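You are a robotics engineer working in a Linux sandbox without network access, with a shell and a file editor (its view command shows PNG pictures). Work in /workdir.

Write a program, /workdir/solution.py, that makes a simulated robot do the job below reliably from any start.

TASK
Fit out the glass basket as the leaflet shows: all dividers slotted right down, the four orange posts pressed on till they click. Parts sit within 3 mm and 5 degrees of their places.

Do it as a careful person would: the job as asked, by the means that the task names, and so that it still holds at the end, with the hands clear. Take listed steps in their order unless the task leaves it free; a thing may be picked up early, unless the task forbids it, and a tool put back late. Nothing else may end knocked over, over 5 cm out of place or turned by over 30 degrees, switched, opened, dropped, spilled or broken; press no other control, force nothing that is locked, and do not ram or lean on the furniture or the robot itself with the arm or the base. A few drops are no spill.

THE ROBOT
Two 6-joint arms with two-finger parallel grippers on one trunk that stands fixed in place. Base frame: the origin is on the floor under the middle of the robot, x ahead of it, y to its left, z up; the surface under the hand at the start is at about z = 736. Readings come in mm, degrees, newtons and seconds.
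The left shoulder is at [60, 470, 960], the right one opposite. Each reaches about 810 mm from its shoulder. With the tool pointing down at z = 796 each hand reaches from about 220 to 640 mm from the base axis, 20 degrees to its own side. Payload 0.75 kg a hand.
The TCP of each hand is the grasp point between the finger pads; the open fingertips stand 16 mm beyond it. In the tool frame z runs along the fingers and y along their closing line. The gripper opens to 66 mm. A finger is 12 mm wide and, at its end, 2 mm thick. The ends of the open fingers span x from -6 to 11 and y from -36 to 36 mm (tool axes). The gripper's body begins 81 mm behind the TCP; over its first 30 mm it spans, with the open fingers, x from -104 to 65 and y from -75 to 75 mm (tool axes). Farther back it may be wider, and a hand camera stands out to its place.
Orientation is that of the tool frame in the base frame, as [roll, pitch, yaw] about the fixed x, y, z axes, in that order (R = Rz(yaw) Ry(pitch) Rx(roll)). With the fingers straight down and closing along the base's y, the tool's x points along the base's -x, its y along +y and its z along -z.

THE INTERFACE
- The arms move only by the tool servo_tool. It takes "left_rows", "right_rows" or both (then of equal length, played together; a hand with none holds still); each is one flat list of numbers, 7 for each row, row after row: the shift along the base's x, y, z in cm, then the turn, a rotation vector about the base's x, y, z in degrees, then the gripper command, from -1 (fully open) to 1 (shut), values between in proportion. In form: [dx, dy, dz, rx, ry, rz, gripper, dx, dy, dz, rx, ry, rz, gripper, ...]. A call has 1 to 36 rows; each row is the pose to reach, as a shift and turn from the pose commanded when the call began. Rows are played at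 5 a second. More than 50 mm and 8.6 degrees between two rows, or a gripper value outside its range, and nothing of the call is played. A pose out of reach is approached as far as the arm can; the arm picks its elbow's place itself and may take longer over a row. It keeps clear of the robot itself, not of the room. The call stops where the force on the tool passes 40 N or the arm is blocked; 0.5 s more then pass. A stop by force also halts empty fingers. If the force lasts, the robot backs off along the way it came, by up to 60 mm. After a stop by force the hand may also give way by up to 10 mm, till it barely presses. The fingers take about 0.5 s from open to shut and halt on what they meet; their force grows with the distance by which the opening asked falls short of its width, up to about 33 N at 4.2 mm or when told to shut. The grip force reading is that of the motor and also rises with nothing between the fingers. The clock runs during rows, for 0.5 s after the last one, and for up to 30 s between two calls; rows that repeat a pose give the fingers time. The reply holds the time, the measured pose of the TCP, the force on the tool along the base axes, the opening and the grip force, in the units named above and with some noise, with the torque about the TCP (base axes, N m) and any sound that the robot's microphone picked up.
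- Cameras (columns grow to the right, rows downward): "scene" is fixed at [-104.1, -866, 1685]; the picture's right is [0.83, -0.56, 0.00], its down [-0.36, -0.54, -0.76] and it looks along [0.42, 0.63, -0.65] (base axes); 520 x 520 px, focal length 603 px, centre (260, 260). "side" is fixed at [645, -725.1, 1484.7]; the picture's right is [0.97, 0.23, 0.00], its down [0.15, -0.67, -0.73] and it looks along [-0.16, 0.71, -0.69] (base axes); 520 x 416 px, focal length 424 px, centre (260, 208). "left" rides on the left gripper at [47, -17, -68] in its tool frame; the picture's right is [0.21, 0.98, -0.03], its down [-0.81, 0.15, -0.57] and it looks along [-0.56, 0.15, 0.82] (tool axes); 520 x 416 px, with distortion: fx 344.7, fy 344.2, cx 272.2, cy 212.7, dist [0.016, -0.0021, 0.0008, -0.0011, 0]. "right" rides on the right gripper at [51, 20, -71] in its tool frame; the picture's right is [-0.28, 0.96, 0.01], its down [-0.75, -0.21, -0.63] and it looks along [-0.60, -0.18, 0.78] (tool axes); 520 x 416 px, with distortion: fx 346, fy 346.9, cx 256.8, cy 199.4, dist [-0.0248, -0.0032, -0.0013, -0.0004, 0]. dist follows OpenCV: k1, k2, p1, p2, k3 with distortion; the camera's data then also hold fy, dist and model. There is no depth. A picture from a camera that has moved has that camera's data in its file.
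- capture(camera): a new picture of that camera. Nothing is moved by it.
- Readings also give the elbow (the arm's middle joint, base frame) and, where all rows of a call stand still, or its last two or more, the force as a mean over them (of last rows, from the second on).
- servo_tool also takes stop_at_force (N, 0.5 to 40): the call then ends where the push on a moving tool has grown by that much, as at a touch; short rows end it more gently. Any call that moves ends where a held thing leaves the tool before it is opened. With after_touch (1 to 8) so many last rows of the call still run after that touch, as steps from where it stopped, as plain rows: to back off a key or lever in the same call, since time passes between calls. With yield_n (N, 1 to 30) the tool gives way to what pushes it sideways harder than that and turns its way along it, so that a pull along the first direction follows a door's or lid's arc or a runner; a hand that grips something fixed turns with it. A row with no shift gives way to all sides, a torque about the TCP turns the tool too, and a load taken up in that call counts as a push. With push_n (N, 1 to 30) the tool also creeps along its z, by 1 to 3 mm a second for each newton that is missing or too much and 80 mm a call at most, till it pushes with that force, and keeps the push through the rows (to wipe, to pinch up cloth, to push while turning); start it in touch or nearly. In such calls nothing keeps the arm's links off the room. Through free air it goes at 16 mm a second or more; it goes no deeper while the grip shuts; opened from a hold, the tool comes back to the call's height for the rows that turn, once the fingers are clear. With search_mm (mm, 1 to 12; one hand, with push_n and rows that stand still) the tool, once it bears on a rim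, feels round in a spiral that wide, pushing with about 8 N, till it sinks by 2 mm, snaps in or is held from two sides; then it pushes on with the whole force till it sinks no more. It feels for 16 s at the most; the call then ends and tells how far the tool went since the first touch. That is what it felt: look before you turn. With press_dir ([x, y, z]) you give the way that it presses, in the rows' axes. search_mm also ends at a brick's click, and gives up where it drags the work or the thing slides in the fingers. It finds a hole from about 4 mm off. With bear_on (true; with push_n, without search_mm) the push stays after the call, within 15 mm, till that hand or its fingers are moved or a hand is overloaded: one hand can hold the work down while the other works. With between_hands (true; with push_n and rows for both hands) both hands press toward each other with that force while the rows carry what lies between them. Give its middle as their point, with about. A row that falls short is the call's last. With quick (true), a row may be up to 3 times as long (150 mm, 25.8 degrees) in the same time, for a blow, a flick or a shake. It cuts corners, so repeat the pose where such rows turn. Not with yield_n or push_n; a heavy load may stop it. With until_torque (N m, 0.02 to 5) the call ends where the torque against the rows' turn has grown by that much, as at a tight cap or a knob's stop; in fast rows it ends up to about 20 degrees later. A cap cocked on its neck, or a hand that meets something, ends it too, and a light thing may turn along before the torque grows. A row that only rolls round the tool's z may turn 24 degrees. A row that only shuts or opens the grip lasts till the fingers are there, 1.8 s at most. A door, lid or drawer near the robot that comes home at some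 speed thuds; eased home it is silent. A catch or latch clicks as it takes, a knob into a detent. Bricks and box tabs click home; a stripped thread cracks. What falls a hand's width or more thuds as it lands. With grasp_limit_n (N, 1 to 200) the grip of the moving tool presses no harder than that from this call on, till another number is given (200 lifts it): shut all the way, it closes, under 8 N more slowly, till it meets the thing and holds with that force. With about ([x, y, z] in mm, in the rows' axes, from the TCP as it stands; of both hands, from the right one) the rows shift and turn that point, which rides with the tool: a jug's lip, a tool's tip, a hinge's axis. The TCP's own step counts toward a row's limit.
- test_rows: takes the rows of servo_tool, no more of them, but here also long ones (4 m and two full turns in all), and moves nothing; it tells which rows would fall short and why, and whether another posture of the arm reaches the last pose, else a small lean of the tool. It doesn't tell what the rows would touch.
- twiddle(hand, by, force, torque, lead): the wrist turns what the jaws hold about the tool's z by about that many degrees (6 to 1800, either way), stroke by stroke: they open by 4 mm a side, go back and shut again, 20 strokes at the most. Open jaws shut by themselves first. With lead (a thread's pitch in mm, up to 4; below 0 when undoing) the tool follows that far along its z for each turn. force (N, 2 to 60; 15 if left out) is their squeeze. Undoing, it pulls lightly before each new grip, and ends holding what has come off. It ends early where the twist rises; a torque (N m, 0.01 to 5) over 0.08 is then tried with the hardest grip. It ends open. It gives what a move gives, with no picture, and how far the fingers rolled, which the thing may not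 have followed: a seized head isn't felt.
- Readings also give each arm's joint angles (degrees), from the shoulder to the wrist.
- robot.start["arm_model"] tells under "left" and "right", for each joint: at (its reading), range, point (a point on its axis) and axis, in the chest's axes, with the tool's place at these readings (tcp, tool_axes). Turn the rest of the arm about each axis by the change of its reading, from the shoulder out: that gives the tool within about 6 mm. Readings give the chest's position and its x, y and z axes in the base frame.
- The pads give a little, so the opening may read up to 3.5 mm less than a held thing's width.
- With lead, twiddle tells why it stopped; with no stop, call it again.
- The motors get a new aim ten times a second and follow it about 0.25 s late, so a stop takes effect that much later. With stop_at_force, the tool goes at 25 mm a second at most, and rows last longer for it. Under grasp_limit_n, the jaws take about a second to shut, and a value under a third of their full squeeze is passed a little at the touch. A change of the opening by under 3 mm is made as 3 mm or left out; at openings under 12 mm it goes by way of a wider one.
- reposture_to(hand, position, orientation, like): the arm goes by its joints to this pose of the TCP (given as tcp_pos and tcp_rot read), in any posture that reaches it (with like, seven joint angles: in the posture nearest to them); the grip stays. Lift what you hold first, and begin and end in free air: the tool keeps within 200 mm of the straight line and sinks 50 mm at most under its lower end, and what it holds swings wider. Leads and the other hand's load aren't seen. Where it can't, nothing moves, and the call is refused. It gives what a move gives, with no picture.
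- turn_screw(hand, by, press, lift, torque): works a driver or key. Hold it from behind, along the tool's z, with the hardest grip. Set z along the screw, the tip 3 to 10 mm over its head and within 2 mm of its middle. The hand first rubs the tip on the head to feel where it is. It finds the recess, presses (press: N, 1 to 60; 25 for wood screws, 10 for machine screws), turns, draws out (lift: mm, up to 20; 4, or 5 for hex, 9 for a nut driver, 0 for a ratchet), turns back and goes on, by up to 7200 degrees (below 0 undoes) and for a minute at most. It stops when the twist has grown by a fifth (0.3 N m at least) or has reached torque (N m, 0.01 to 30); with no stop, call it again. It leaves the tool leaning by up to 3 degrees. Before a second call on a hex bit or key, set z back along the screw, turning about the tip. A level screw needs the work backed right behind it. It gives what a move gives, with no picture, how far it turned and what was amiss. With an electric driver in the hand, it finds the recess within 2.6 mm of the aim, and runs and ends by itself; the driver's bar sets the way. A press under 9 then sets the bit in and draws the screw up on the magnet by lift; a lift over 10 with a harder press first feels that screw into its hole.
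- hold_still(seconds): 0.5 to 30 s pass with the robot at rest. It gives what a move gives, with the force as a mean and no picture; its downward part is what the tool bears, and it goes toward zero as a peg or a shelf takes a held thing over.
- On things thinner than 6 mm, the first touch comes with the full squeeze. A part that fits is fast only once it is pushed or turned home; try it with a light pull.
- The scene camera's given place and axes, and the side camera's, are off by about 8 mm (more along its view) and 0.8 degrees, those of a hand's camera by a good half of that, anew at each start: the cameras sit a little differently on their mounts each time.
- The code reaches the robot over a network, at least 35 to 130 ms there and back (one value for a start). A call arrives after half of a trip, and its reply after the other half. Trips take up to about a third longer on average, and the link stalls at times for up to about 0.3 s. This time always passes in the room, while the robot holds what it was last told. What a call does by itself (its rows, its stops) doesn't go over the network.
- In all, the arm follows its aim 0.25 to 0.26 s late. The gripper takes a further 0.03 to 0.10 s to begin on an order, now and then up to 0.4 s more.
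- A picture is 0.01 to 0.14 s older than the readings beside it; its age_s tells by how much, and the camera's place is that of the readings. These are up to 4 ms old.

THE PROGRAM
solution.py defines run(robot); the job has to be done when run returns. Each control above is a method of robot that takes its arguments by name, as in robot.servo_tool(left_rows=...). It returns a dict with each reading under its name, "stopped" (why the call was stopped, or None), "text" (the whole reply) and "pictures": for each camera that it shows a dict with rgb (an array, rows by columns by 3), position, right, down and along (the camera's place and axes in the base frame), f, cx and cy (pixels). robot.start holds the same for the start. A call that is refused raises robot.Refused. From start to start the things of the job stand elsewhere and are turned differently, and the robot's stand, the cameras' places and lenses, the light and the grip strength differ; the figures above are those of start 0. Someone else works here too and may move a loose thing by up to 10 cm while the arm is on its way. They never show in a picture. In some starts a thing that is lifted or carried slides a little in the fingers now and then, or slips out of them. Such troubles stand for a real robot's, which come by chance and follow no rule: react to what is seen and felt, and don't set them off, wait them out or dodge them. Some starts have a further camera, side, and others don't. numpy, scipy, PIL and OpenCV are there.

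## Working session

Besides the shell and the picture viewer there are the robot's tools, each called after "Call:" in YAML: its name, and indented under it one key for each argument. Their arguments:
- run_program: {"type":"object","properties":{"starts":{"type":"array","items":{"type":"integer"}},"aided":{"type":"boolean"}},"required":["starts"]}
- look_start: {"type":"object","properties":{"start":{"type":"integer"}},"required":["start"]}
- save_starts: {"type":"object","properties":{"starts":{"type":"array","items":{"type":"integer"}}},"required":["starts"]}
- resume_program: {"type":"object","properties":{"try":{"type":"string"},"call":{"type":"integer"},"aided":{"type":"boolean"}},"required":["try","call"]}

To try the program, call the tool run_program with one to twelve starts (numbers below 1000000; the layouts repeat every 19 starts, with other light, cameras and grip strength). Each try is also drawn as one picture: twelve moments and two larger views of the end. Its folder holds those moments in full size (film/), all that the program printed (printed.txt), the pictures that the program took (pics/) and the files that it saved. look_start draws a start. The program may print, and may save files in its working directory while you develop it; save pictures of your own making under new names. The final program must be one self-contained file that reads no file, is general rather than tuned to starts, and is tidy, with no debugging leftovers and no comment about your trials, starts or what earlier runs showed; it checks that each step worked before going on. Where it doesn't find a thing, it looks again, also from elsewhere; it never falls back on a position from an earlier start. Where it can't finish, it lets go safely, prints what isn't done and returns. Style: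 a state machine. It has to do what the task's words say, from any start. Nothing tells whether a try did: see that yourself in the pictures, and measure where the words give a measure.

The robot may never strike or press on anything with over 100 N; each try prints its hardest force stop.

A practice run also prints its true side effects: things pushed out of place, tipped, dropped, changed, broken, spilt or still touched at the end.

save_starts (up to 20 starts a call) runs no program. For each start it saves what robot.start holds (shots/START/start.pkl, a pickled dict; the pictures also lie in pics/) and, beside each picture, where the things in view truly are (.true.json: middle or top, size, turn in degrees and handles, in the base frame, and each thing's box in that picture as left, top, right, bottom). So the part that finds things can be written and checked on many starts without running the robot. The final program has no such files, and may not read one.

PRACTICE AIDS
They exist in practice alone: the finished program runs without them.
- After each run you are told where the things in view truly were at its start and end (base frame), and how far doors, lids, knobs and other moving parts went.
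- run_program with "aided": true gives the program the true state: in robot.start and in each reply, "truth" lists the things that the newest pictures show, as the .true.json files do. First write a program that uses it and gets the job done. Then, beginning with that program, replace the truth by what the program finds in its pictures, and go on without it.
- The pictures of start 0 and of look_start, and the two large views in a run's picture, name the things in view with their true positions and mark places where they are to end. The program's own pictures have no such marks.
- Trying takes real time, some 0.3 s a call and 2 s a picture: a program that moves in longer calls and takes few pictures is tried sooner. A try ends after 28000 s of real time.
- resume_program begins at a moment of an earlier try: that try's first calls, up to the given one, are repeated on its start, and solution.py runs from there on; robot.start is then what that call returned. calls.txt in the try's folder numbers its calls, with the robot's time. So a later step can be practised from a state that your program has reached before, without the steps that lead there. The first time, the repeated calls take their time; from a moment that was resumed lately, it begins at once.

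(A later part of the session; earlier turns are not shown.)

```bash
cd /workdir && ls -la . src dev && cat src/a_geometry.py src/b_picture.py
```

```text
.:
total 108
drwxr-xr-x  9 agent agent  4096 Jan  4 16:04 .
drwxr-xr-x 22 root  root   4096 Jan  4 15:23 ..
drwxr-xr-x  2 agent agent  4096 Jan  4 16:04 dev
-rw-r--r--  1 agent agent   540 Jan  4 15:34 mounts.py
drwxr-xr-x  2 agent agent  4096 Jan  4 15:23 pics
drwxr-xr-x 10 agent agent  4096 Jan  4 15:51 runs
drwxr-xr-x 29 agent agent  4096 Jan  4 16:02 shots
-rw-r--r--  1 agent agent 34612 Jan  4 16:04 solution.py
drwxr-xr-x  2 agent agent  4096 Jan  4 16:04 src
drwxr-xr-x  3 agent agent  4096 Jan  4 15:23 start0
-rw-r--r--  1 agent agent   796 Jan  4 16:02 sum.py
-rw-r--r--  1 agent agent   672 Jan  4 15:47 t1.py
-rw-r--r--  1 agent agent  1604 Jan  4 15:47 t2.py
-rw-r--r--  1 agent agent  1750 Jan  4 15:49 t3.py
-rw-r--r--  1 agent agent  1341 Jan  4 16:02 t4.py
-rw-r--r--  1 agent agent  1873 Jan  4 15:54 t5.py
-rw-r--r--  1 agent agent   586 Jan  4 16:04 t6.py
drwxr-xr-x  2 agent agent  4096 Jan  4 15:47 v

dev:
total 48
drwxr-xr-x 2 agent agent 4096 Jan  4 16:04 .
drwxr-xr-x 9 agent agent 4096 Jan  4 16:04 ..
-rw-r--r-- 1 agent agent 1831 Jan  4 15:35 base0.py
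-rw-r--r-- 1 agent agent 2491 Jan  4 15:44 g0.py
-rw-r--r-- 1 agent agent 4227 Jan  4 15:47 g1.py
-rw-r--r-- 1 agent agent 1903 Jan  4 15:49 kin0.py
-rw-r--r-- 1 agent agent  674 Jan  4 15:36 mont.py
-rw-r--r-- 1 agent agent 1112 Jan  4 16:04 rec.py
-rw-r--r-- 1 agent agent  595 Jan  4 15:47 util.py
-rw-r--r-- 1 agent agent 4262 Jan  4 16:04 x1.py

src:
total 44
drwxr-xr-x 2 agent agent  4096 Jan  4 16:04 .
drwxr-xr-x 9 agent agent  4096 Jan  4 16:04 ..
-rw-r--r-- 1 agent agent  4580 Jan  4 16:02 a_geometry.py
-rw-r--r-- 1 agent agent  7140 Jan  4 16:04 b_picture.py
-rw-r--r-- 1 agent agent  7194 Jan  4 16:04 c_basket.py
-rw-r--r-- 1 agent agent 10324 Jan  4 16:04 e_arm.py
import itertools

import cv2
import numpy as np
from scipy.optimize import least_squares
from scipy.spatial.transform import Rotation

# --------------------------------------------------------------------------
# Poses: 4 x 4 matrices in mm; angles in degrees
# --------------------------------------------------------------------------

X, Y, Z = np.eye(3)
NONE = np.zeros(3)
norm = np.linalg.norm
inverse = np.linalg.inv


def shift(offset):
    matrix = np.eye(4)
    matrix[:3, 3] = offset
    return matrix


def turn(axis, degrees):
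    """A turn about a unit axis; an array of angles gives an array of poses."""
    angle = np.radians(np.asarray(degrees, float))[..., None, None]
    x, y, z = axis
    cross = np.array([[0, -z, y, 0], [z, 0, -x, 0], [-y, x, 0, 0], [0, 0, 0, 0]])
    return np.eye(4) + np.sin(angle) * cross + (1 - np.cos(angle)) * (cross @ cross)


def nudged(pose, change):
    """The pose turned about its own origin by change[:3] and shifted by change[3:]."""
    result = shift(pose[:3, 3] + change[3:])
    result[:3, :3] = cv2.Rodrigues(np.radians(change[:3]))[0] @ pose[:3, :3]
    return result


def difference(pose, other):
    """The change that nudges other into pose."""
    rotation = pose[..., :3, :3] @ np.swapaxes(other[..., :3, :3], -1, -2)
    angles = Rotation.from_matrix(rotation).as_rotvec(degrees=True)
    return np.concatenate([angles, pose[..., :3, 3] - other[..., :3, 3]], -1)


def carried(pose, points):
    return np.asarray(points, float) @ pose[:3, :3].T + pose[:3, 3]


def heading(direction):
    return np.degrees(np.arctan2(direction[1], direction[0]))


def wrapped(degrees, period=360):
    return (degrees + period / 2) % period - period / 2


def levelled(pose):
    return shift(pose[:3, 3]) @ turn(Z, heading(pose[:3, 0]))


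def hand_pose(point, yaw=0, lean=0):
    """Fingers down at point, closing across the heading yaw, tips leaning toward it."""
    return shift(point) @ turn(Z, yaw) @ turn(Y, 180 - lean)


class Trouble(Exception):
    """A step did not work out."""


class Chain:
    """One arm's kinematics: waist, shoulder, elbow, forearm roll, wrist, tool roll."""

    def __init__(self, model, chest):
        points = np.array(model["point"])
        self.shoulder = points[1] + chest
        self.upper = norm(points[3] - points[1])
        self.fore = norm(points[5] - points[3])
        self.hand = norm(model["tcp"] - points[5])

    def links(self, joints):
        """The frame after each joint, then the tool's."""
        q = np.moveaxis(joints, -1, 0)
        waist = shift(self.shoulder) @ turn(Z, q[0])
        upper = waist @ turn(Y, q[1])
        fore = upper @ shift(self.upper * Z) @ turn(Y, q[2])
        roll = fore @ shift(self.fore * Z) @ turn(Z, q[3])
        wrist = roll @ turn(Y, q[4])
        return waist, upper, fore, roll, wrist, wrist @ shift(self.hand * Z) @ turn(Z, q[5])

    def forward(self, joints):
        return self.links(joints)[-1]

    def jacobian(self, joints):
        """The tool's change, as in nudged, for a degree of each joint."""
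        links = np.array(self.links(joints))
        axes = links[range(6), :3, [2, 1, 1, 2, 1, 2]]
        levers = links[-1, :3, 3] - links[:, :3, 3]
        return np.vstack([axes.T, np.radians(np.cross(axes, levers)).T])

    def wrist(self, tool):
        return tool[:3, 3] - self.hand * tool[:3, 2] - self.shoulder

    def backward(self, tool):
        """The joints for a pose; beyond reach, those of the stretched arm."""
        wrist = self.wrist(tool)
        cosine = (wrist @ wrist - self.upper ** 2 - self.fore ** 2) / (2 * self.upper * self.fore)
        bend = np.arccos(np.clip(cosine, -0.97, 0.98))
        inner = np.arctan2(self.fore * np.sin(bend), self.upper + self.fore * np.cos(bend))
        rise = np.arctan2(norm(wrist[:2]), wrist[2]) - inner
        rest = (turn(Z, heading(wrist)) @ turn(Y, np.degrees(rise + bend))).T @ tool
        return np.degrees([np.arctan2(wrist[1], wrist[0]), rise, bend,
                           np.arctan2(rest[1, 2], rest[0, 2]),
                           np.arccos(np.clip(rest[2, 2], -1, 1)),
                           np.arctan2(rest[2, 1], -rest[2, 0])])

    def loads(self, joints):
        """Roughly the torque of the arm's own weight on each joint, in N m."""
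        links = np.array(self.links(joints))
        axes = links[range(6), :3, [2, 1, 1, 2, 1, 2]]
        upper, fore, hand = np.cross(links[[1, 2, 5], :3, 2], -Z) * [[5.5], [3.2], [0.6]]
        return (axes * [NONE, upper + fore + hand, fore + hand, hand, hand, NONE]).sum(1)


# --------------------------------------------------------------------------
# Pictures, and fitting a thing's edges to them
# --------------------------------------------------------------------------
# An edge sample is four vectors in the thing's frame: its point, the edge's
# direction, the way to its brighter side (or NONE) and the side from which it
# shows (or NONE).  A box is two opposite corners.


def hidden(points, eye, boxes):
    """Which points have one of the boxes between them and the eye."""
    rays = eye - points
    rays[np.abs(rays) < 1e-6] = 1e-6
    first, second = ((boxes[None, :, k] - points[:, None]) / rays[:, None] for k in (0, 1))
    enter, leave = np.minimum(first, second).max(2), np.maximum(first, second).min(2)
    return ((enter < leave) & (enter > 0) & (enter < 1)).any(1)


def sampled(image, pixels):
    return cv2.remap(image, pixels.astype(np.float32), None, cv2.INTER_LINEAR,
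                     borderMode=cv2.BORDER_REPLICATE)


def blurred(image, sigma):
    return cv2.GaussianBlur(image, (0, 0), sigma)


class Picture:
    """An undistorted picture with its camera's pose and what stands in its way."""

    def __init__(self, data):
        self.focal = np.array([data["f"], data.get("fy", data["f"])])
        self.centre = np.array([data["cx"], data["cy"]]) - 0.5
        self.lens = np.eye(3)
        self.lens[:2] = np.c_[np.diag(self.focal), self.centre]
        rgb = np.asarray(data["rgb"], np.float32)
        self.size = np.array(rgb.shape[1::-1])
        maps = cv2.initUndistortRectifyMap(self.lens, np.array(data.get("dist", np.zeros(5))),
                                           None, self.lens, rgb.shape[1::-1], cv2.CV_32FC1)
        rgb = cv2.remap(rgb, *maps, cv2.INTER_CUBIC, borderMode=cv2.BORDER_REPLICATE)
        self.rgb = np.maximum(blurred(rgb, 0.6), 0)
        self.gray = self.rgb.mean(2)
        self.pose = shift(data["position"])
        axes = np.transpose([data["right"], data["down"], data["along"]])
        self.pose[:3, :3] = Rotation.from_matrix(axes).as_matrix()
        self.blockers = []

    @property
    def eye(self):
        return self.pose[:3, 3]

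    def project(self, points):
        local = (points - self.eye) @ self.pose[:3, :3]
        return local[..., :2] / np.maximum(local[..., 2:], 1e-3) * self.focal + self.centre

    def shows(self, points, solids=()):
        """Which points lie in the picture and behind none of the (pose, boxes) given."""
        pixels = self.project(points)
        seen = ((pixels > 7) & (pixels < self.size - 8)).all(1)
        for pose, boxes in [*self.blockers, *solids]:
            back = inverse(pose)
            seen[seen] = ~hidden(carried(back, points[seen]), carried(back, self.eye), boxes)
        return seen

    def plan(self, plane, half, step):
        """The picture laid onto a pose's x-y plane, a mask of what it covers, and the axis."""
        axis = np.arange(-half, half + step / 2, step)
        local = inverse(self.pose) @ plane @ shift([-half, -half, 0])
        warp = self.lens @ (local[:3, [0, 1, 3]] * [step, step, 1])
        detail = step * self.focal[0] / abs(self.eye[2] - plane[2, 3])
        image = cv2.warpPerspective(blurred(self.rgb, 0.25 * detail), warp, (len(axis),) * 2,
                                    flags=cv2.WARP_INVERSE_MAP | cv2.INTER_LINEAR,
                                    borderMode=cv2.BORDER_REPLICATE)
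        coarse = np.linspace(-half, half, 100)
        points = np.stack(np.meshgrid(coarse, coarse, [0]), -1).reshape(-1, 3)
        seen = self.shows(carried(plane, points)).reshape(100, 100).astype(np.float32)
        return image, cv2.resize(seen, image.shape[:2]) > 0.9, axis

    def find_edges(self, pose, edges, span):
        """Each sample's normal, the place of the edge found along it, and a weight."""
        pixels, ahead, bright = (self.project(carried(pose, edges[:, 0] + offset))
                                 for offset in (0, edges[:, 1], edges[:, 2]))
        along = (ahead - pixels) / (norm(ahead - pixels, axis=1, keepdims=True) + 1e-9)
        normal = along[:, ::-1] * [1, -1]
        sign = np.sign(((bright - pixels) * normal).sum(1))[:, None]
        steps = np.arange(-span - 1, span + 1.01, 0.5)
        across = pixels[:, None] + steps[:, None] * normal[:, None]
        profile = sum(sampled(self.rgb, across + k * along[:, None]) for k in (-1, 0, 1)) / 3
        slope = profile[:, 2:] - profile[:, :-2]
        slope = np.where(sign == 0, np.sqrt((slope ** 2).mean(2)), slope.mean(2) * sign)
        before, here, after, steps = slope[:, :-2], slope[:, 1:-1], slope[:, 2:], steps[2:-2]
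        peaks = np.where((here >= before) & (here > after), np.maximum(here, 0), 0)
        best = np.arange(len(edges)), (peaks * np.exp(-0.5 * (steps / span) ** 2)).argmax(1)
        curve = np.minimum(before[best] - 2 * here[best] + after[best], -1e-6)
        offset = steps[best[1]] + np.clip(0.25 * (before[best] - after[best]) / curve, -0.3, 0.3)
        return normal, (pixels * normal).sum(1) + offset, np.clip((peaks[best] - 2) / 4, 0, 1)

    def misses(self, pose, edges, normal, found):
        """How far the samples lie from the edges found, and how nudging the pose moves them."""
        points = carried(pose, edges[:, 0])
        local = (points - self.eye) @ self.pose[:3, :3]
        scaled = normal * self.focal / local[:, 2:]
        rate = np.c_[scaled, -(scaled * local[:, :2]).sum(1) / local[:, 2]] @ self.pose[:3, :3].T
        return (found - (self.project(points) * normal).sum(1),
                np.c_[np.radians(np.cross(points - pose[:3, 3], rate)), rate])

    def agreement(self, pose, edges):
        """From 0 to 1 for each sample: whether the picture has an edge there."""
        if not len(edges):
            return np.zeros(0)
        normal, found, weight = self.find_edges(pose, edges, 2)
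        return weight * np.exp(-0.5 * (self.misses(pose, edges, normal, found)[0] / 0.8) ** 2)


def fitted(pose, views, spans, spread=(10, 10, 10, 20, 20, 20), expected=None):
    """The pose that best lays the edges onto each (picture, edges) of views.

    spans: how far edges are sought, in pixels, round by round.  spread: how far
    the pose may lie from the expected one, about and along its own axes.
    """
    expected = pose if expected is None else expected
    prior = np.kron(np.eye(2), expected[:3, :3].T) / np.array(spread)[:, None]
    prior = prior.T @ prior
    views = [(picture, edges) for picture, edges in views if len(edges)]
    for span in spans:
        finds = [picture.find_edges(pose, edges, span) for picture, edges in views]
        for _ in range(3):
            matrix, pull = prior.copy(), prior @ difference(expected, pose)
            for (picture, edges), (normal, found, weight) in zip(views, finds):
                miss, rate = picture.misses(pose, edges, normal, found)
                weight = weight / (1 + (3 * miss / span) ** 2)
                matrix += rate.T @ (rate * weight[:, None])
                pull += rate.T @ (miss * weight)
            pose = nudged(pose, np.linalg.solve(matrix, pull))
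    return pose
```

```bash
cd /workdir && cat src/c_basket.py src/e_arm.py
```

```text
# --------------------------------------------------------------------------
# The basket.  The kit's measures are for scale 1; the scale is measured.
# --------------------------------------------------------------------------

PITCH, BAR, FLOOR = 17.0, 4.3, 6.0
INNER, OUTER, RIM = 170.8, 177.3, 68.4
BLOCK, BLOCK_TOP = 149.4, 69.0
SLOTS = np.array([-102.0, -34.0, 34.0, 102.0])
PEG, PEG_TOP = 163.3, 84.0


def four_ways(vectors):
    return np.concatenate([np.array(vectors, float) @ turn(Z, 90 * k)[:3, :3].T
                           for k in range(4)])


def scaled_edges(edges, scale):
    return np.array(edges, float) * np.array([scale, 1, 1, 1])[:, None]


def facing(edges, eye):
    return edges[((eye - edges[:, 0]) * edges[:, 3]).sum(1) >= 0]


class Basket:
    """Finds the basket's pose (origin under its middle) in a picture."""

    GRID = four_ways([[[PITCH * i + BAR / 2, PITCH * j, FLOOR], Y, -X, NONE]
                      for i in range(-9, 10) for j in np.arange(-8.5, 9)])
    RIMS = four_ways(
        [edge for y in np.arange(-144.0, 145, 4) for edge in (
            [[INNER, y, RIM], Y, X, NONE],
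            [[OUTER, y, RIM + 0.7], Y, NONE, -X],
            [[OUTER, y, RIM], Y, -X, X])]
        + [[[BLOCK, side * y, BLOCK_TOP], Y, X, NONE]
           for y in range(153, 170, 4) for side in (1, -1)])
    BOXES = four_ways([[[INNER + 0.8, -176, 0], [OUTER - 1.5, 176, RIM - 0.6]],
                       [[BLOCK + 0.6, BLOCK + 0.6, 0], [176, 176, RIM - 0.6]],
                       [[PEG - 7, PEG - 7, 0], [PEG + 7, PEG + 7, PEG_TOP]]]
                      + [[[INNER - 9, y - 7, 0], [INNER, y + 7, RIM - 0.6]] for y in SLOTS])

    def __init__(self, scale):
        self.scale = scale
        self.grid, self.rims = scaled_edges(self.GRID, scale), scaled_edges(self.RIMS, scale)
        self.boxes = self.BOXES * scale

    def in_view(self, picture, pose):
        """The samples of the floor's grid and of the rims that the picture should show."""
        eye = carried(inverse(pose), picture.eye)
        steep = norm(self.grid[:, 0, :2] - eye[:2], axis=1) < 1.7 * eye[2]
        return [edges[picture.shows(carried(pose, edges[:, 0]), [(pose, self.boxes)])]
                for edges in (self.grid[steep], facing(self.rims, eye))]

    def refined(self, picture, pose, spans=(3, 2, 1.5, 1.5)):
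        return fitted(pose, [(picture, np.concatenate(self.in_view(picture, pose)))], spans)

    def is_at(self, picture, pose):
        """Whether the grid, and the rims of both directions, are where the pose has them."""
        grid, rims = self.in_view(picture, pose)
        if len(grid) < 40 or len(rims) < 30:
            return False
        lengthwise = np.abs(rims[:, 1, 0]) > 0.5
        return all(picture.agreement(pose, edges).mean() > 0.5
                   for edges in (grid, rims[lengthwise], rims[~lengthwise]) if len(edges) >= 15)

    def spotted(self, picture, plane):
        """A rough pose: where the plane shows most of a square grid of the floor's pitch."""
        step = 3.0
        image, seen, axis = picture.plan(plane @ shift(FLOOR * Z), 480, step)
        gray = np.log(image.mean(2) + 20)
        detail = np.clip(gray - blurred(gray, 3), -0.3, 0.3) * seen
        x, y = np.meshgrid(axis, axis)
        finds = []
        for yaw in np.arange(-45, 45, 7.5):
            strengths = []
            for dx, dy, _ in turn(Z, yaw)[:3, :2].T:
                wave = detail * np.exp(2j * np.pi * (x * dx + y * dy) / (PITCH * self.scale))
                strengths.append(norm(blurred(np.dstack([wave.real, wave.imag]), 5), axis=2))
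            strength = np.minimum(*strengths) ** 2
            total = cv2.blur(strength, (110, 110), borderType=cv2.BORDER_CONSTANT)
            row, column = np.unravel_index(total.argmax(), total.shape)
            weight = strength * (np.hypot(x - axis[column], y - axis[row]) < 230) + 1e-12
            middle = [np.average(x, weights=weight), np.average(y, weights=weight), 0]
            finds.append((total.max(), yaw, middle))
        _, yaw, middle = max(finds)
        return plane @ shift(middle) @ turn(Z, yaw)

    def squared(self, picture, pose):
        """The pose turned about the camera till its axes run along the picture's edges."""
        gray = blurred(picture.gray, 0.6)
        slopes = np.dstack([cv2.Scharr(gray, -1, 1, 0), cv2.Scharr(gray, -1, 0, 1)])
        grid = carried(pose, self.grid[:, 0])
        pixels = picture.project(grid[picture.shows(grid)]).astype(int)
        near = np.zeros(gray.shape, np.uint8)
        near[pixels[:, 1], pixels[:, 0]] = 1
        outlines = cv2.Canny(np.clip(gray, 0, 255).astype(np.uint8), 20, 50)
        rows, columns = np.nonzero(outlines & cv2.dilate(near, np.ones((41, 41))))
        slopes = slopes[rows, columns]
        lines = np.c_[slopes, -(slopes * np.c_[columns, rows]).sum(1)] @ picture.lens
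        lines /= norm(lines, axis=1, keepdims=True) + 1e-9
        camera = inverse(pose) @ picture.pose
        for width in np.repeat([0.15, 0.1, 0.05, 0.03], [3, 5, 8, 8]):
            planes = lines @ camera[:3, :3].T
            axes = np.eye(3)[np.abs(planes).argmin(1)]
            miss, rate = (planes * axes).sum(1), np.cross(planes, axes)
            weight = norm(slopes, axis=1) * np.exp(-0.5 * (miss / width) ** 2)
            change = np.linalg.solve(rate.T @ (rate * weight[:, None]) + np.eye(3),
                                     rate.T @ (weight * miss))
            camera = nudged(camera, np.r_[-np.degrees(change), NONE])
        return picture.pose @ inverse(camera)

    def on_grid(self, picture, pose):
        """The pose shifted till its grid has the pitch and phase that the picture shows."""
        pitch = PITCH * self.scale
        floor = pose @ shift(FLOOR * self.scale * Z)
        image, seen, axis = picture.plan(floor, 140, 1.0)
        eye = carried(inverse(floor), picture.eye)
        seen &= np.hypot(axis - eye[0], axis[:, None] - eye[1]) < 1.5 * eye[2]
        gray = image.mean(2)
        detail = (gray - cv2.blur(gray, (17, 17))) * seen
        pitches = pitch * np.linspace(0.85, 1.15, 300)
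        waves = np.exp(2j * np.pi * axis / pitches[:, None]) @ np.c_[detail.sum(0), detail.sum(1)]
        best = np.abs(waves).prod(1).argmax()
        origin = np.r_[np.angle(waves[best]) / (2 * np.pi) * pitches[best], 0]
        return pose @ shift(eye - (eye - origin) * pitch / pitches[best])

    def sought(self, picture, pose, cells):
        """The pose, from a guess that is up to so many grid cells off; None if not found."""
        pose = self.on_grid(picture, self.squared(picture, pose))
        pose = fitted(pose, [(picture, self.in_view(picture, pose)[0])], (3, 2, 1.5))

        def merit(option):
            grid, rims = self.in_view(picture, option)
            return ((picture.agreement(option, grid[::3]) - 0.6).sum()
                    + (picture.agreement(option, rims[::2]) - 0.35).sum())

        steps = PITCH * self.scale * np.arange(-cells, cells + 1)
        pose = max((pose @ shift([x, y, 0]) for x in steps for y in steps), key=merit)
        pose = self.refined(picture, pose)
        return pose if self.is_at(picture, pose) else None


# --------------------------------------------------------------------------
# An arm: its true pose from its readings, and moves that allow for friction
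# --------------------------------------------------------------------------

WIDE = 66.0
SAG = np.array([0, 0.21, 0.11, 0.6, 0.6, 0])                # degrees for each N m of own weight
PLAY = np.array([0.13, 0.58, 0.42, 0.12, 0.17, 0.18])       # half the dead band of friction
PLAY_BY_LOAD = np.array([0, 0.085, 0, 0, 0, 0])
CLEAR_VIEW = 19.0               # the camera sees past the fingers this far off the tool's z
BODY = np.array([[[-35, -75, -200], [35, 75, -81]], [[-115, -30, -150], [0, 30, -81]]])


def hand_boxes(opening, margin):
    """The fingers, as slices that thicken from the tips, and the gripper's body."""
    slices = [[[-8 - 0.3 * back - margin, side * (opening / 2 - margin), 4 - back],
               [12 + 0.3 * back + margin, side * (opening / 2 + 7 + 0.4 * back + margin),
                16 - back + margin]]
              for back in range(0, 72, 12) for side in (1, -1)]
    return np.concatenate([slices, BODY])


class Arm:
    def __init__(self, robot, name):
        self.robot, self.name = robot, name
        self.chain = Chain(robot.start["arm_model"][name], robot.start["chest position"])
        self.side = np.sign(self.chain.shoulder[1])
        self.read(robot.start)
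        self.mount = inverse(self.chain.forward(self.joints)) @ Picture(
            robot.start["pictures"][name]).pose
        self.base, self.offsets, self.camera = np.eye(4), np.zeros(6), self.mount
        self.slack, self.trim = np.zeros(6), np.zeros(6)
        self.aim = self.chain.forward(self.order(self.joints, self.slack))
        self.asked = WIDE
        self.load = None

    def read(self, reply):
        tool = shift(reply[self.name + "_tcp_pos"])
        angles = reply[self.name + "_tcp_rot"]
        tool[:3, :3] = Rotation.from_euler("xyz", angles, degrees=True).as_matrix()
        self.joints = self.chain.backward(tool)
        self.opening = reply[self.name + "_opening"]

    @property
    def tool(self):
        return self.tool_at(self.joints)

    def tool_at(self, joints):
        return self.base @ self.chain.forward(joints + self.offsets)

    def joints_for(self, tool):
        return self.chain.backward(inverse(self.base) @ tool) - self.offsets

    def strain(self, tool):
        """0 for an easy pose; over 1 near full stretch, a joint's end or a straight wrist."""
        wrist = self.chain.wrist(inverse(self.base) @ tool)
        q = self.joints_for(tool)
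        return max(0, (norm(wrist) - 530) / 60, (260 - norm(wrist[:2])) / 110, (q[1] - 65) / 12,
                   (32 - q[4]) / 17, (q[4] - 105) / 15, (max(abs(q[[3, 5]])) - 135) / 30)

    def play(self, joints):
        return PLAY + PLAY_BY_LOAD * np.abs(self.chain.loads(joints))

    def order(self, joints, slack):
        """The joints to command so that the arm comes to rest at these."""
        return joints - SAG * self.chain.loads(joints) + slack * self.play(joints) + self.trim

    def send(self, aims, **options):
        """Play commanded poses; gives the last reply."""
        grip = 1 - 2 * self.asked / WIDE
        dense = []
        for before, aim in zip([self.aim, *aims], aims):
            change = difference(aim, before)
            count = int(max(norm(change[:3]) / 8, norm(change[3:]) / 48)) + 1
            dense += [nudged(before, change * (k + 1) / count) for k in range(count)]
        for first in range(0, len(dense), 36):
            part = dense[first:first + 36]
            change = difference(np.array(part), self.aim)
            rows = np.c_[change[:, 3:] / 10, change[:, :3], np.full(len(part), grip)]
            reply = self.robot.servo_tool(**{self.name + "_rows": rows.ravel().tolist()}, **options)
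            self.read(reply)
            self.aim = part[-1]
            if reply["stopped"] or any("out of reach" in key for key in reply):
                self.slack, self.trim = np.zeros(6), np.zeros(6)
                self.aim = self.chain.forward(self.order(self.joints, self.slack))
                raise Trouble(f"the {self.name} arm stopped short")
        return reply

    def follow(self, path, free=True, **options):
        """Move through joint positions; in free air, learn from where the arm ends."""
        start, slack, aims = self.joints, self.slack, []
        for before, joints in zip([start, *path], path):
            slack = np.clip(slack + (joints - before) / 0.06, -1, 1)
            aims.append(self.chain.forward(self.order(joints, slack)))
        reply = self.send(aims, **options)
        play = self.play(self.joints)
        lag = wrapped(self.chain.backward(self.aim) - self.order(self.joints, 0))
        sliding = slack * (self.joints - start) > 0.15
        self.slack = np.where(sliding, slack, np.clip(lag / play, -1, 1))
        if free:
            self.trim = self.trim + 0.75 * (lag - self.slack * play)
        return reply

    def slide(self, target, step=20.0, free=True, **options):
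        """Move the tool in a straight line, by about step mm a row."""
        start = self.tool
        change = difference(target, start)
        count = int(max(norm(change[:3]) / 5, norm(change[3:]) / step)) + 1
        return self.follow([self.joints_for(nudged(start, change * (k + 1) / count))
                            for k in range(count)], free, **options)

    def lowest(self, tool):
        points = [[0, 0, 16], [65, 0, -81], [-104, 0, -81]]
        if self.load is not None:
            points += list(carried(self.load.in_hand, self.load.corners))
        return carried(tool, points)[:, 2].min()

    def swing(self, target):
        """Move joint by joint, sinking no lower on the way than at the lower end."""
        start, end = self.joints, self.joints_for(target)
        floor = min(self.lowest(self.tool), self.lowest(target))
        change = difference(target, self.tool)
        count = int(max(norm(change[:3]) / 5.5, norm(change[3:]) / 28,
                        np.abs(end - start).max() / 7)) + 2
        path = []
        for t in np.arange(1, count + 1) / count:
            tool = self.tool_at(start + (end - start) * (t - 0.08 * np.sin(2 * np.pi * t)))
            path.append(self.joints_for(shift(max(0, floor - self.lowest(tool)) * Z) @ tool))
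        self.follow(path + [end])

    def settle(self, target, within=1.0, height=2.5, lever=100.0, tries=8):
        """Correct the pose in small steps; lever is the mm that a radian of error counts."""
        weights = np.r_[np.full(3, np.radians(lever)), 1, 1, within / height]
        for _ in range(tries):
            miss = difference(target, self.tool) * weights
            if norm(miss) < within:
                return True
            rates = self.chain.jacobian(self.joints + self.offsets) * weights[:, None]
            damping = np.diag([0.3, 6, 0.3, 0.1, 0.1, 0.1])
            self.follow([self.joints + np.linalg.solve(rates.T @ rates + damping, rates.T @ miss)])
        return norm(difference(target, self.tool) * weights) < within

    def set_fingers(self, opening, rows=3):
        self.asked = opening
        return self.send([self.aim] * rows)

    def viewpoint(self, eye, target, spin=0, yaw=None):
        """A tool pose that looks at target from eye, or from as near to eye as it can."""
        home = self.chain.shoulder + [220, -160 * self.side, 0]
        options = []
        for part in np.linspace(0, 1, 21):
            place = eye + part * (home - eye) * [1, 1, 0]
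            toward = heading(target - place) if yaw is None else yaw
            x, y, z = carried(turn(Z, -toward), target - place)
            tool = (shift(place) @ turn(Z, toward) @ turn(X, heading([-z, y]))
                    @ turn(Y, 180 - heading([np.hypot(y, z), x])) @ turn(Z, spin)
                    @ turn(Y, CLEAR_VIEW) @ shift(-self.camera[:3, 3]))
            if self.strain(tool) < 0.85:
                return tool
            options.append(tool)
        return min(options, key=self.strain)

    def blockers(self):
        hand = [(self.tool, hand_boxes(self.opening, 1.5))]
        if self.load is not None:
            hand.append((self.tool @ self.load.in_hand, self.load.boxes))
        return hand

    def photograph(self):
        picture = Picture(self.robot.capture(camera=self.name)["pictures"][self.name])
        picture.joints = self.joints = self.chain.backward(picture.pose @ inverse(self.mount))
        picture.pose = self.tool @ self.camera
        picture.blockers = self.blockers()
        return picture


def calibrate(arms, sights, basket, scale):
    """Fit each arm's joint offsets, foot and camera mount to its sights of the basket.

    A sight is (arm, joints, the camera's pose in the basket's frame at scale 1).
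    Gives the basket's pose, the kit's scale and each sight's miss in mm.
    """
    spread = np.r_[0.5, 0.5, 0.5, 6, 6, 6, 1, 0.5, 0.5, 2.5, 2.5, 2.5, 0.3, 0.3, 0.3, 3, 3, 6]
    groups = [[k for k, sight in enumerate(sights) if sight[0] is arm] for arm in arms]
    joints, cameras = (np.array([sight[k] for sight in sights]) for k in (1, 2))

    def adopt(values):
        for arm, own in zip(arms, values[5:].reshape(len(arms), -1) * spread):
            arm.base = nudged(shift(arm.chain.shoulder), own[:6]) @ shift(-arm.chain.shoulder)
            arm.offsets = own[6:12]
            arm.camera = arm.mount @ nudged(np.eye(4), own[12:])
        return (nudged(levelled(basket), np.r_[0, 0, values[:4] * [10, 50, 50, 50]]),
                scale * (1 + 0.05 * values[4]))

    def misses(values):
        pose, size = adopt(values)
        seen = cameras.copy()
        seen[:, :3, 3] *= size
        result = np.zeros((len(sights), 6))
        for arm, group in zip(arms, groups):
            if group:
                result[group] = difference(arm.tool_at(joints[group]) @ arm.camera,
                                           pose @ seen[group])
        return result * [6, 6, 6, 1, 1, 1]

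    def errors(values):
        miss = misses(values) / 0.35
        return np.r_[(miss / (1 + (miss ** 2).sum(1, keepdims=True) / 25) ** 0.35).ravel(), values]

    values = least_squares(errors, np.zeros(5 + len(arms) * len(spread)), max_nfev=40).x
    return *adopt(values), norm(misses(values), axis=1)
```

```bash
cd /workdir && cat dev/x1.py dev/rec.py dev/util.py dev/mont.py sum.py
```

```text
def calib(robot):
    arms=[Arm(robot,n) for n in('left','right')]
    basket=Basket(0.97);pose=None;sights=[]
    plane=shift([480,0,738])
    for arm in arms: arm.swing(arm.viewpoint(np.array([280,230*arm.side,1180]),plane[:3,3]))
    for arm in arms:
        pic=arm.photograph();g=basket.spotted(pic,plane);p=basket.sought(pic,g,4)
        note('first',g[:3,3],None if p is None else p[:3,3])
        if p is not None:
            cam=inverse(p)@pic.pose;cam[:3,3]/=basket.scale;sights.append((arm,pic.joints,cam));pose=p
    pose,sc,m=calibrate(arms,sights,pose,basket.scale);basket=Basket(sc)
    V=[(-60,300,330,0,30,-35),(-120,250,240,-10,30,35),(-90,90,360,-30,30,-50),(-100,100,250,-40,60,0),(-110,110,350,-20,20,50),(-250,60,250,-20,20,-35),(-290,40,340,-30,0,30),(-220,220,300,-20,20,0)]
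    for arm in arms:
        for x,y,z,tx,ty,spin in V:
            T=arm.viewpoint(pose[:3,3]+[x,y*arm.side,z],pose[:3,3]+[tx,ty*arm.side,0],spin*arm.side)
            arm.swing(T);pic=arm.photograph();p=basket.sought(pic,pose,1)
            note(arm.name,'strain',arm.strain(T),arm.joints,'err',difference(arm.tool,T),'seen',None if p is None else difference(p,pose))
            if p is None: continue
            cam=inverse(p)@pic.pose;cam[:3,3]/=basket.scale;sights.append((arm,pic.joints,cam))
            pose,sc,m=calibrate(arms,sights,pose,basket.scale);basket=Basket(sc)
        arm.swing(arm.viewpoint(np.array([250,330*arm.side,1100]),pose[:3,3]))
    note('cal',pose[:3,3],heading(pose[:3,0]),sc*354.6,m)
    for a in arms: note(a.offsets,difference(a.camera,a.mount),difference(a.base@shift(a.chain.shoulder),shift(a.chain.shoulder)))
    return arms,basket,pose
def shot(arm,tag):
    pic=arm.photograph();keep(tag,pose=pic.pose,tool=arm.tool,opening=arm.opening);return pic
def run(robot):
    arms,basket,pose=calib(robot);keep('basket',pose=pose,scale=basket.scale);k=basket.scale;z0=pose[2,3]
    for arm,other in(arms,arms[::-1]):
        c=np.array([480,pose[1,3]+335*arm.side,z0+60])
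        for dy in(-70,70):
            arm.swing(arm.viewpoint(c+[-60,dy,400],c,yaw=0));shot(arm,'tray')
        tr=[t for t in robot.truth if (t['centre'][1]-pose[1,3])*arm.side>200]
        ds=sorted([t for t in tr if 'divider' in t['name']],key=lambda t:t['centre'][1]*arm.side)
        d=ds[0];D=shift([*d['centre'][:2],z0+65*k])@turn(Z,wrapped(d['yaw'],180))
        for e,t in(([-60,-150*arm.side,170],[-60,0,-30]),([-120,-60*arm.side,200],[-110,0,-30]),([-120,60*arm.side,200],[-110,0,-30])):
            arm.swing(arm.viewpoint(carried(D,e),carried(D,t),yaw=heading(D[:3,0])));shot(arm,'near')
        G=D@hand_pose([-65,0,-6],0,15)
        arm.asked=30;arm.swing(shift(40*Z)@G);arm.settle(shift(40*Z)@G);shot(arm,'above')
        arm.slide(G,10);note('at',difference(arm.tool,G));arm.settle(G);note('at',difference(arm.tool,G));shot(arm,'at')
        arm.set_fingers(0,5);note('shut',arm.opening,difference(arm.tool,G));shot(arm,'shut');H=inverse(arm.tool)@D
        arm.slide(shift(140*Z)@G,10);shot(arm,'lifted')
        S=pose@(shift([0,102*k*arm.side,150]) if arm.side>0 else shift([-102*k,0,150])@turn(Z,90))
        other.swing(other.viewpoint(S[:3,3]+[-220,260*other.side,180],S[:3,3]-60*Z))
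        T=S@inverse(H);note('strain',arm.strain(T));arm.swing(shift(30*Z)@T);arm.slide(T)
        for i in range(6):
            ok=arm.settle(T,tries=1,within=0.3,height=1);note('settle',difference(arm.tool,T))
        shot(arm,'hover');shot(other,'watch')
        for e in([-30,200*other.side,60],[-150,230*other.side,120]) if arm.side>0 else ([-200,100,60],[-180,200,120]):
            other.swing(other.viewpoint(S[:3,3]+e,S[:3,3]-30*Z));shot(other,'face')
        other.swing(other.viewpoint(np.array([250,330*other.side,1100]),pose[:3,3]))
        arm.swing(shift(140*Z)@G);arm.slide(shift(30*Z)@G);arm.settle(shift(30*Z)@G);arm.slide(shift(2*Z)@G,5);arm.set_fingers(30);arm.slide(shift(80*Z)@G)
        p=min([t for t in tr if 'post' in t['name']],key=lambda t:t['centre'][0]);p=np.array([*p['centre'][:2],z0+40]);arm.asked=66
        for e in([-80,0,160],[-10,0,170]):
            arm.swing(arm.viewpoint(p+D[:3,:3]@e,p,yaw=heading(D[:3,0])));shot(arm,'post')
        arm.swing(arm.viewpoint(np.array([250,330*arm.side,1100]),pose[:3,3]))


# ---- development recorder ----
import pickle as _pk, time as _time, traceback as _tb
np.set_printoptions(precision=2,suppress=True,linewidth=220)
_NOTES=[];_LOG=[]
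def note(*a):
    _NOTES.append(f'[{len(_LOG)}] '+' '.join(f'{x:.2f}' if isinstance(x,float) else str(x) for x in a))
_KEPT=[]
def keep(tag,**kw): _KEPT.append((len(_LOG),tag,kw))
class _Rec:
    def __init__(s,r): s.r=r;s.start=r.start;s.Refused=r.Refused;s.truth=r.start.get('truth')
    def __getattr__(s,name):
        def f(**kw):
            o=getattr(s.r,name)(**kw);d=dict(o);s.truth=o.get('truth')
            d['pictures']={c:dict(p,rgb=cv2.imencode('.png',p['rgb'])[1]) for c,p in o.get('pictures',{}).items()}
            _LOG.append((name,kw,d));return o
        return f
_run=run
def run(robot):
    t=_time.time()
    try: _run(_Rec(robot))
    except BaseException:
        note(_tb.format_exc());print(_tb.format_exc()[-700:])
    finally:
        note('real',_time.time()-t,'cpu',_time.process_time())
        open('notes.txt','w').write('\n'.join(_NOTES)+'\n')
        _pk.dump((robot.start,_LOG,_KEPT),open('log.pkl','wb'))
import pickle,numpy as np,cv2,sys
sys.path.insert(0,'/workdir/dev')
from mont import mont
from scipy.spatial.transform import Rotation as Ro
np.set_printoptions(precision=2,suppress=True,linewidth=200)
def caps(run):
    L=pickle.load(open(f'/workdir/runs/{run}/log.pkl','rb'))
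    return L[0][2],[(a[0],o) for k,a,o in L if k=='cap']
def bgr(p): return np.ascontiguousarray(p['rgb'][...,::-1])
def caps(run):
    L=pickle.load(open(f'/workdir/runs/{run}/log.pkl','rb'));out=[]
    for k,a,o in L:
        if k=='cap': out.append((a[0],{**last,**o}))
        else: last=o
    return L[0][2],out
import sys,cv2,numpy as np
def mont(ims,cols,out,sc=1.0):
    h=max(i.shape[0] for i in ims);w=max(i.shape[1] for i in ims)
    rows=(len(ims)+cols-1)//cols
    M=np.zeros((rows*h,cols*w,3),np.uint8)
    for k,i in enumerate(ims): M[k//cols*h:k//cols*h+i.shape[0],k%cols*w:k%cols*w+i.shape[1]]=i
    if sc!=1: M=cv2.resize(M,None,fx=sc,fy=sc,interpolation=cv2.INTER_CUBIC if sc>1 else cv2.INTER_AREA)
    cv2.imwrite(out,M)
if __name__=='__main__':
    cols=int(sys.argv[1]);sc=float(sys.argv[2]);ims=[]
    for f in sys.argv[3:]:
        i=cv2.imread(f); cv2.putText(i,f.split('/')[-1][:-4],(3,12),0,0.4,(0,255,0),1); ims.append(i)
    mont(ims,cols,'/workdir/v/a.png',sc)
import json,pickle,numpy as np
import sys
for s in map(int,sys.argv[1:]):
    t=json.load(open(f'shots/{s}/pics/000_scene.true.json'))['things']
    d=pickle.load(open(f'shots/{s}/start.pkl','rb'))
    b=[x for x in t if 'basket' in x['name']][0]
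    print('==',s,'side' in d['pictures'],'B',b['centre'][:2],b['size'][0],b['yaw'],b['foot_top_z'][0], 'L',np.int32(d['left_tcp_pos']),np.int32(d['right_tcp_pos']))
    print('   ',' '.join(f"{x['name'][0]}({x['centre'][0]:.0f},{x['centre'][1]:.0f},{(x['yaw']+90)%180-90:.0f})" for x in sorted(t,key=lambda x:x['centre'][1]) if 'divider' in x['name']))
    print('   ',' '.join(f"{x['name'][:7]}({x['centre'][0]:.0f},{x['centre'][1]:.0f})" for x in sorted(t,key=lambda x:x['centre'][1]) if 'divider' not in x['name'] and 'basket' not in x['name']))
```

Call:
run_program:
  starts: [0,9]
  aided: true

```text
start 0: the program ran to its end; ended at 201 s after 133 calls; force stops 0; side effects: none; picture: runs/007_start0/film.png
truly, at the start (base frame, mm): beige glass basket middle [555.0, 25.0, 779.0], turned -89.0 degrees; grey divider middle [493.0, 457.0, 771.0], turned -166.0 degrees; blue divider middle [578.0, -379.0, 771.0], turned 2.0 degrees; grey divider middle [574.0, -270.0, 771.0], turned -178.0 degrees; blue divider middle [537.0, 293.0, 771.0], turned -171.0 degrees; grey divider middle [572.0, -216.0, 771.0], turned -178.0 degrees; blue divider middle [576.0, -325.0, 771.0], turned -178.0 degrees; grey divider middle [519.0, 351.0, 771.0], turned -166.0 degrees; blue divider middle [506.0, 404.0, 771.0], turned 15.0 degrees; orange stacking post middle [398.0, 347.0, 765.0], turned 58.0 degrees; orange stacking post middle [437.0, -303.0, 765.0], turned 38.0 degrees; orange stacking post middle [717.0, -294.0, 765.0], turned -35.0 degrees; black drain tray middle [575.0, -297.0, 748.0], turned -88.0 degrees; black drain tray middle [513.0, 377.0, 748.0], turned -76.0 degrees
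truly, at the end (base frame, mm): beige glass basket middle [555.0, 25.0, 779.0], turned -89.0 degrees; grey divider middle [493.0, 449.0, 771.0], turned -165.0 degrees; blue divider middle [580.0, -386.0, 771.0], turned 3.0 degrees; grey divider middle [574.0, -277.0, 771.0], turned -177.0 degrees; blue divider middle [550.0, 237.0, 749.0], turned -178.0 degrees; grey divider middle [575.0, -223.0, 786.0], turned -179.0 degrees; blue divider middle [577.0, -332.0, 771.0], turned -177.0 degrees; grey divider middle [521.0, 343.0, 771.0], turned -165.0 degrees; blue divider middle [507.0, 396.0, 771.0], turned 15.0 degrees; orange stacking post middle [399.0, 341.0, 765.0], turned 58.0 degrees; orange stacking post middle [437.0, -309.0, 765.0], turned 39.0 degrees; orange stacking post middle [635.0, 405.0, 765.0], turned -81.0 degrees; orange stacking post middle [717.0, -297.0, 765.0], turned -34.0 degrees; black drain tray middle [513.0, 372.0, 748.0], turned -75.0 degrees; black drain tray middle [576.0, -303.0, 748.0], turned -87.0 degrees

start 9: the program ran to its end; ended at 202 s after 130 calls; force stops 0; side effects: none; picture: runs/007_start9/film.png
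truly, at the start (base frame, mm): beige glass basket middle [419.0, 140.0, 775.0], turned -82.0 degrees; grey divider middle [379.0, 539.0, 766.0], turned -179.0 degrees; blue divider middle [507.0, -118.0, 766.0], turned 178.0 degrees; grey divider middle [381.0, 487.0, 766.0], turned -179.0 degrees; blue divider middle [505.0, -170.0, 766.0], turned 178.0 degrees; grey divider middle [382.0, 436.0, 766.0], turned -179.0 degrees; blue divider middle [504.0, -221.0, 766.0], turned 178.0 degrees; grey divider middle [383.0, 385.0, 766.0], turned -179.0 degrees; blue divider middle [502.0, -272.0, 766.0], turned 178.0 degrees; orange stacking post middle [262.0, 459.0, 761.0], turned -11.0 degrees; orange stacking post middle [376.0, -190.0, 761.0], turned 74.0 degrees; orange stacking post middle [500.0, 464.0, 761.0], turned 60.0 degrees; orange stacking post middle [624.0, -199.0, 761.0], turned -73.0 degrees; black drain tray middle [505.0, -195.0, 746.0], turned -92.0 degrees; black drain tray middle [381.0, 462.0, 746.0], turned -89.0 degrees
truly, at the end (base frame, mm): beige glass basket middle [419.0, 140.0, 775.0], turned -82.0 degrees; grey divider middle [380.0, 539.0, 766.0], turned -179.0 degrees; blue divider middle [508.0, -118.0, 766.0], turned 178.0 degrees; grey divider middle [381.0, 488.0, 766.0], turned -179.0 degrees; blue divider middle [506.0, -170.0, 766.0], turned 178.0 degrees; grey divider middle [382.0, 436.0, 766.0], turned -179.0 degrees; blue divider middle [504.0, -221.0, 766.0], turned 178.0 degrees; grey divider middle [383.0, 385.0, 766.0], turned -179.0 degrees; blue divider middle [502.0, -272.0, 766.0], turned 178.0 degrees; orange stacking post middle [262.0, 460.0, 761.0], turned -11.0 degrees; orange stacking post middle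 [376.0, -190.0, 761.0], turned 74.0 degrees; orange stacking post middle [500.0, 464.0, 761.0], turned 60.0 degrees; orange stacking post middle [624.0, -199.0, 761.0], turned -74.0 degrees; black drain tray middle [381.0, 462.0, 746.0], turned -89.0 degrees; black drain tray middle [505.0, -195.0, 746.0], turned -92.0 degrees; new white cartridge middle [589.0, -399.0, 771.0], turned -82.0 degrees
```

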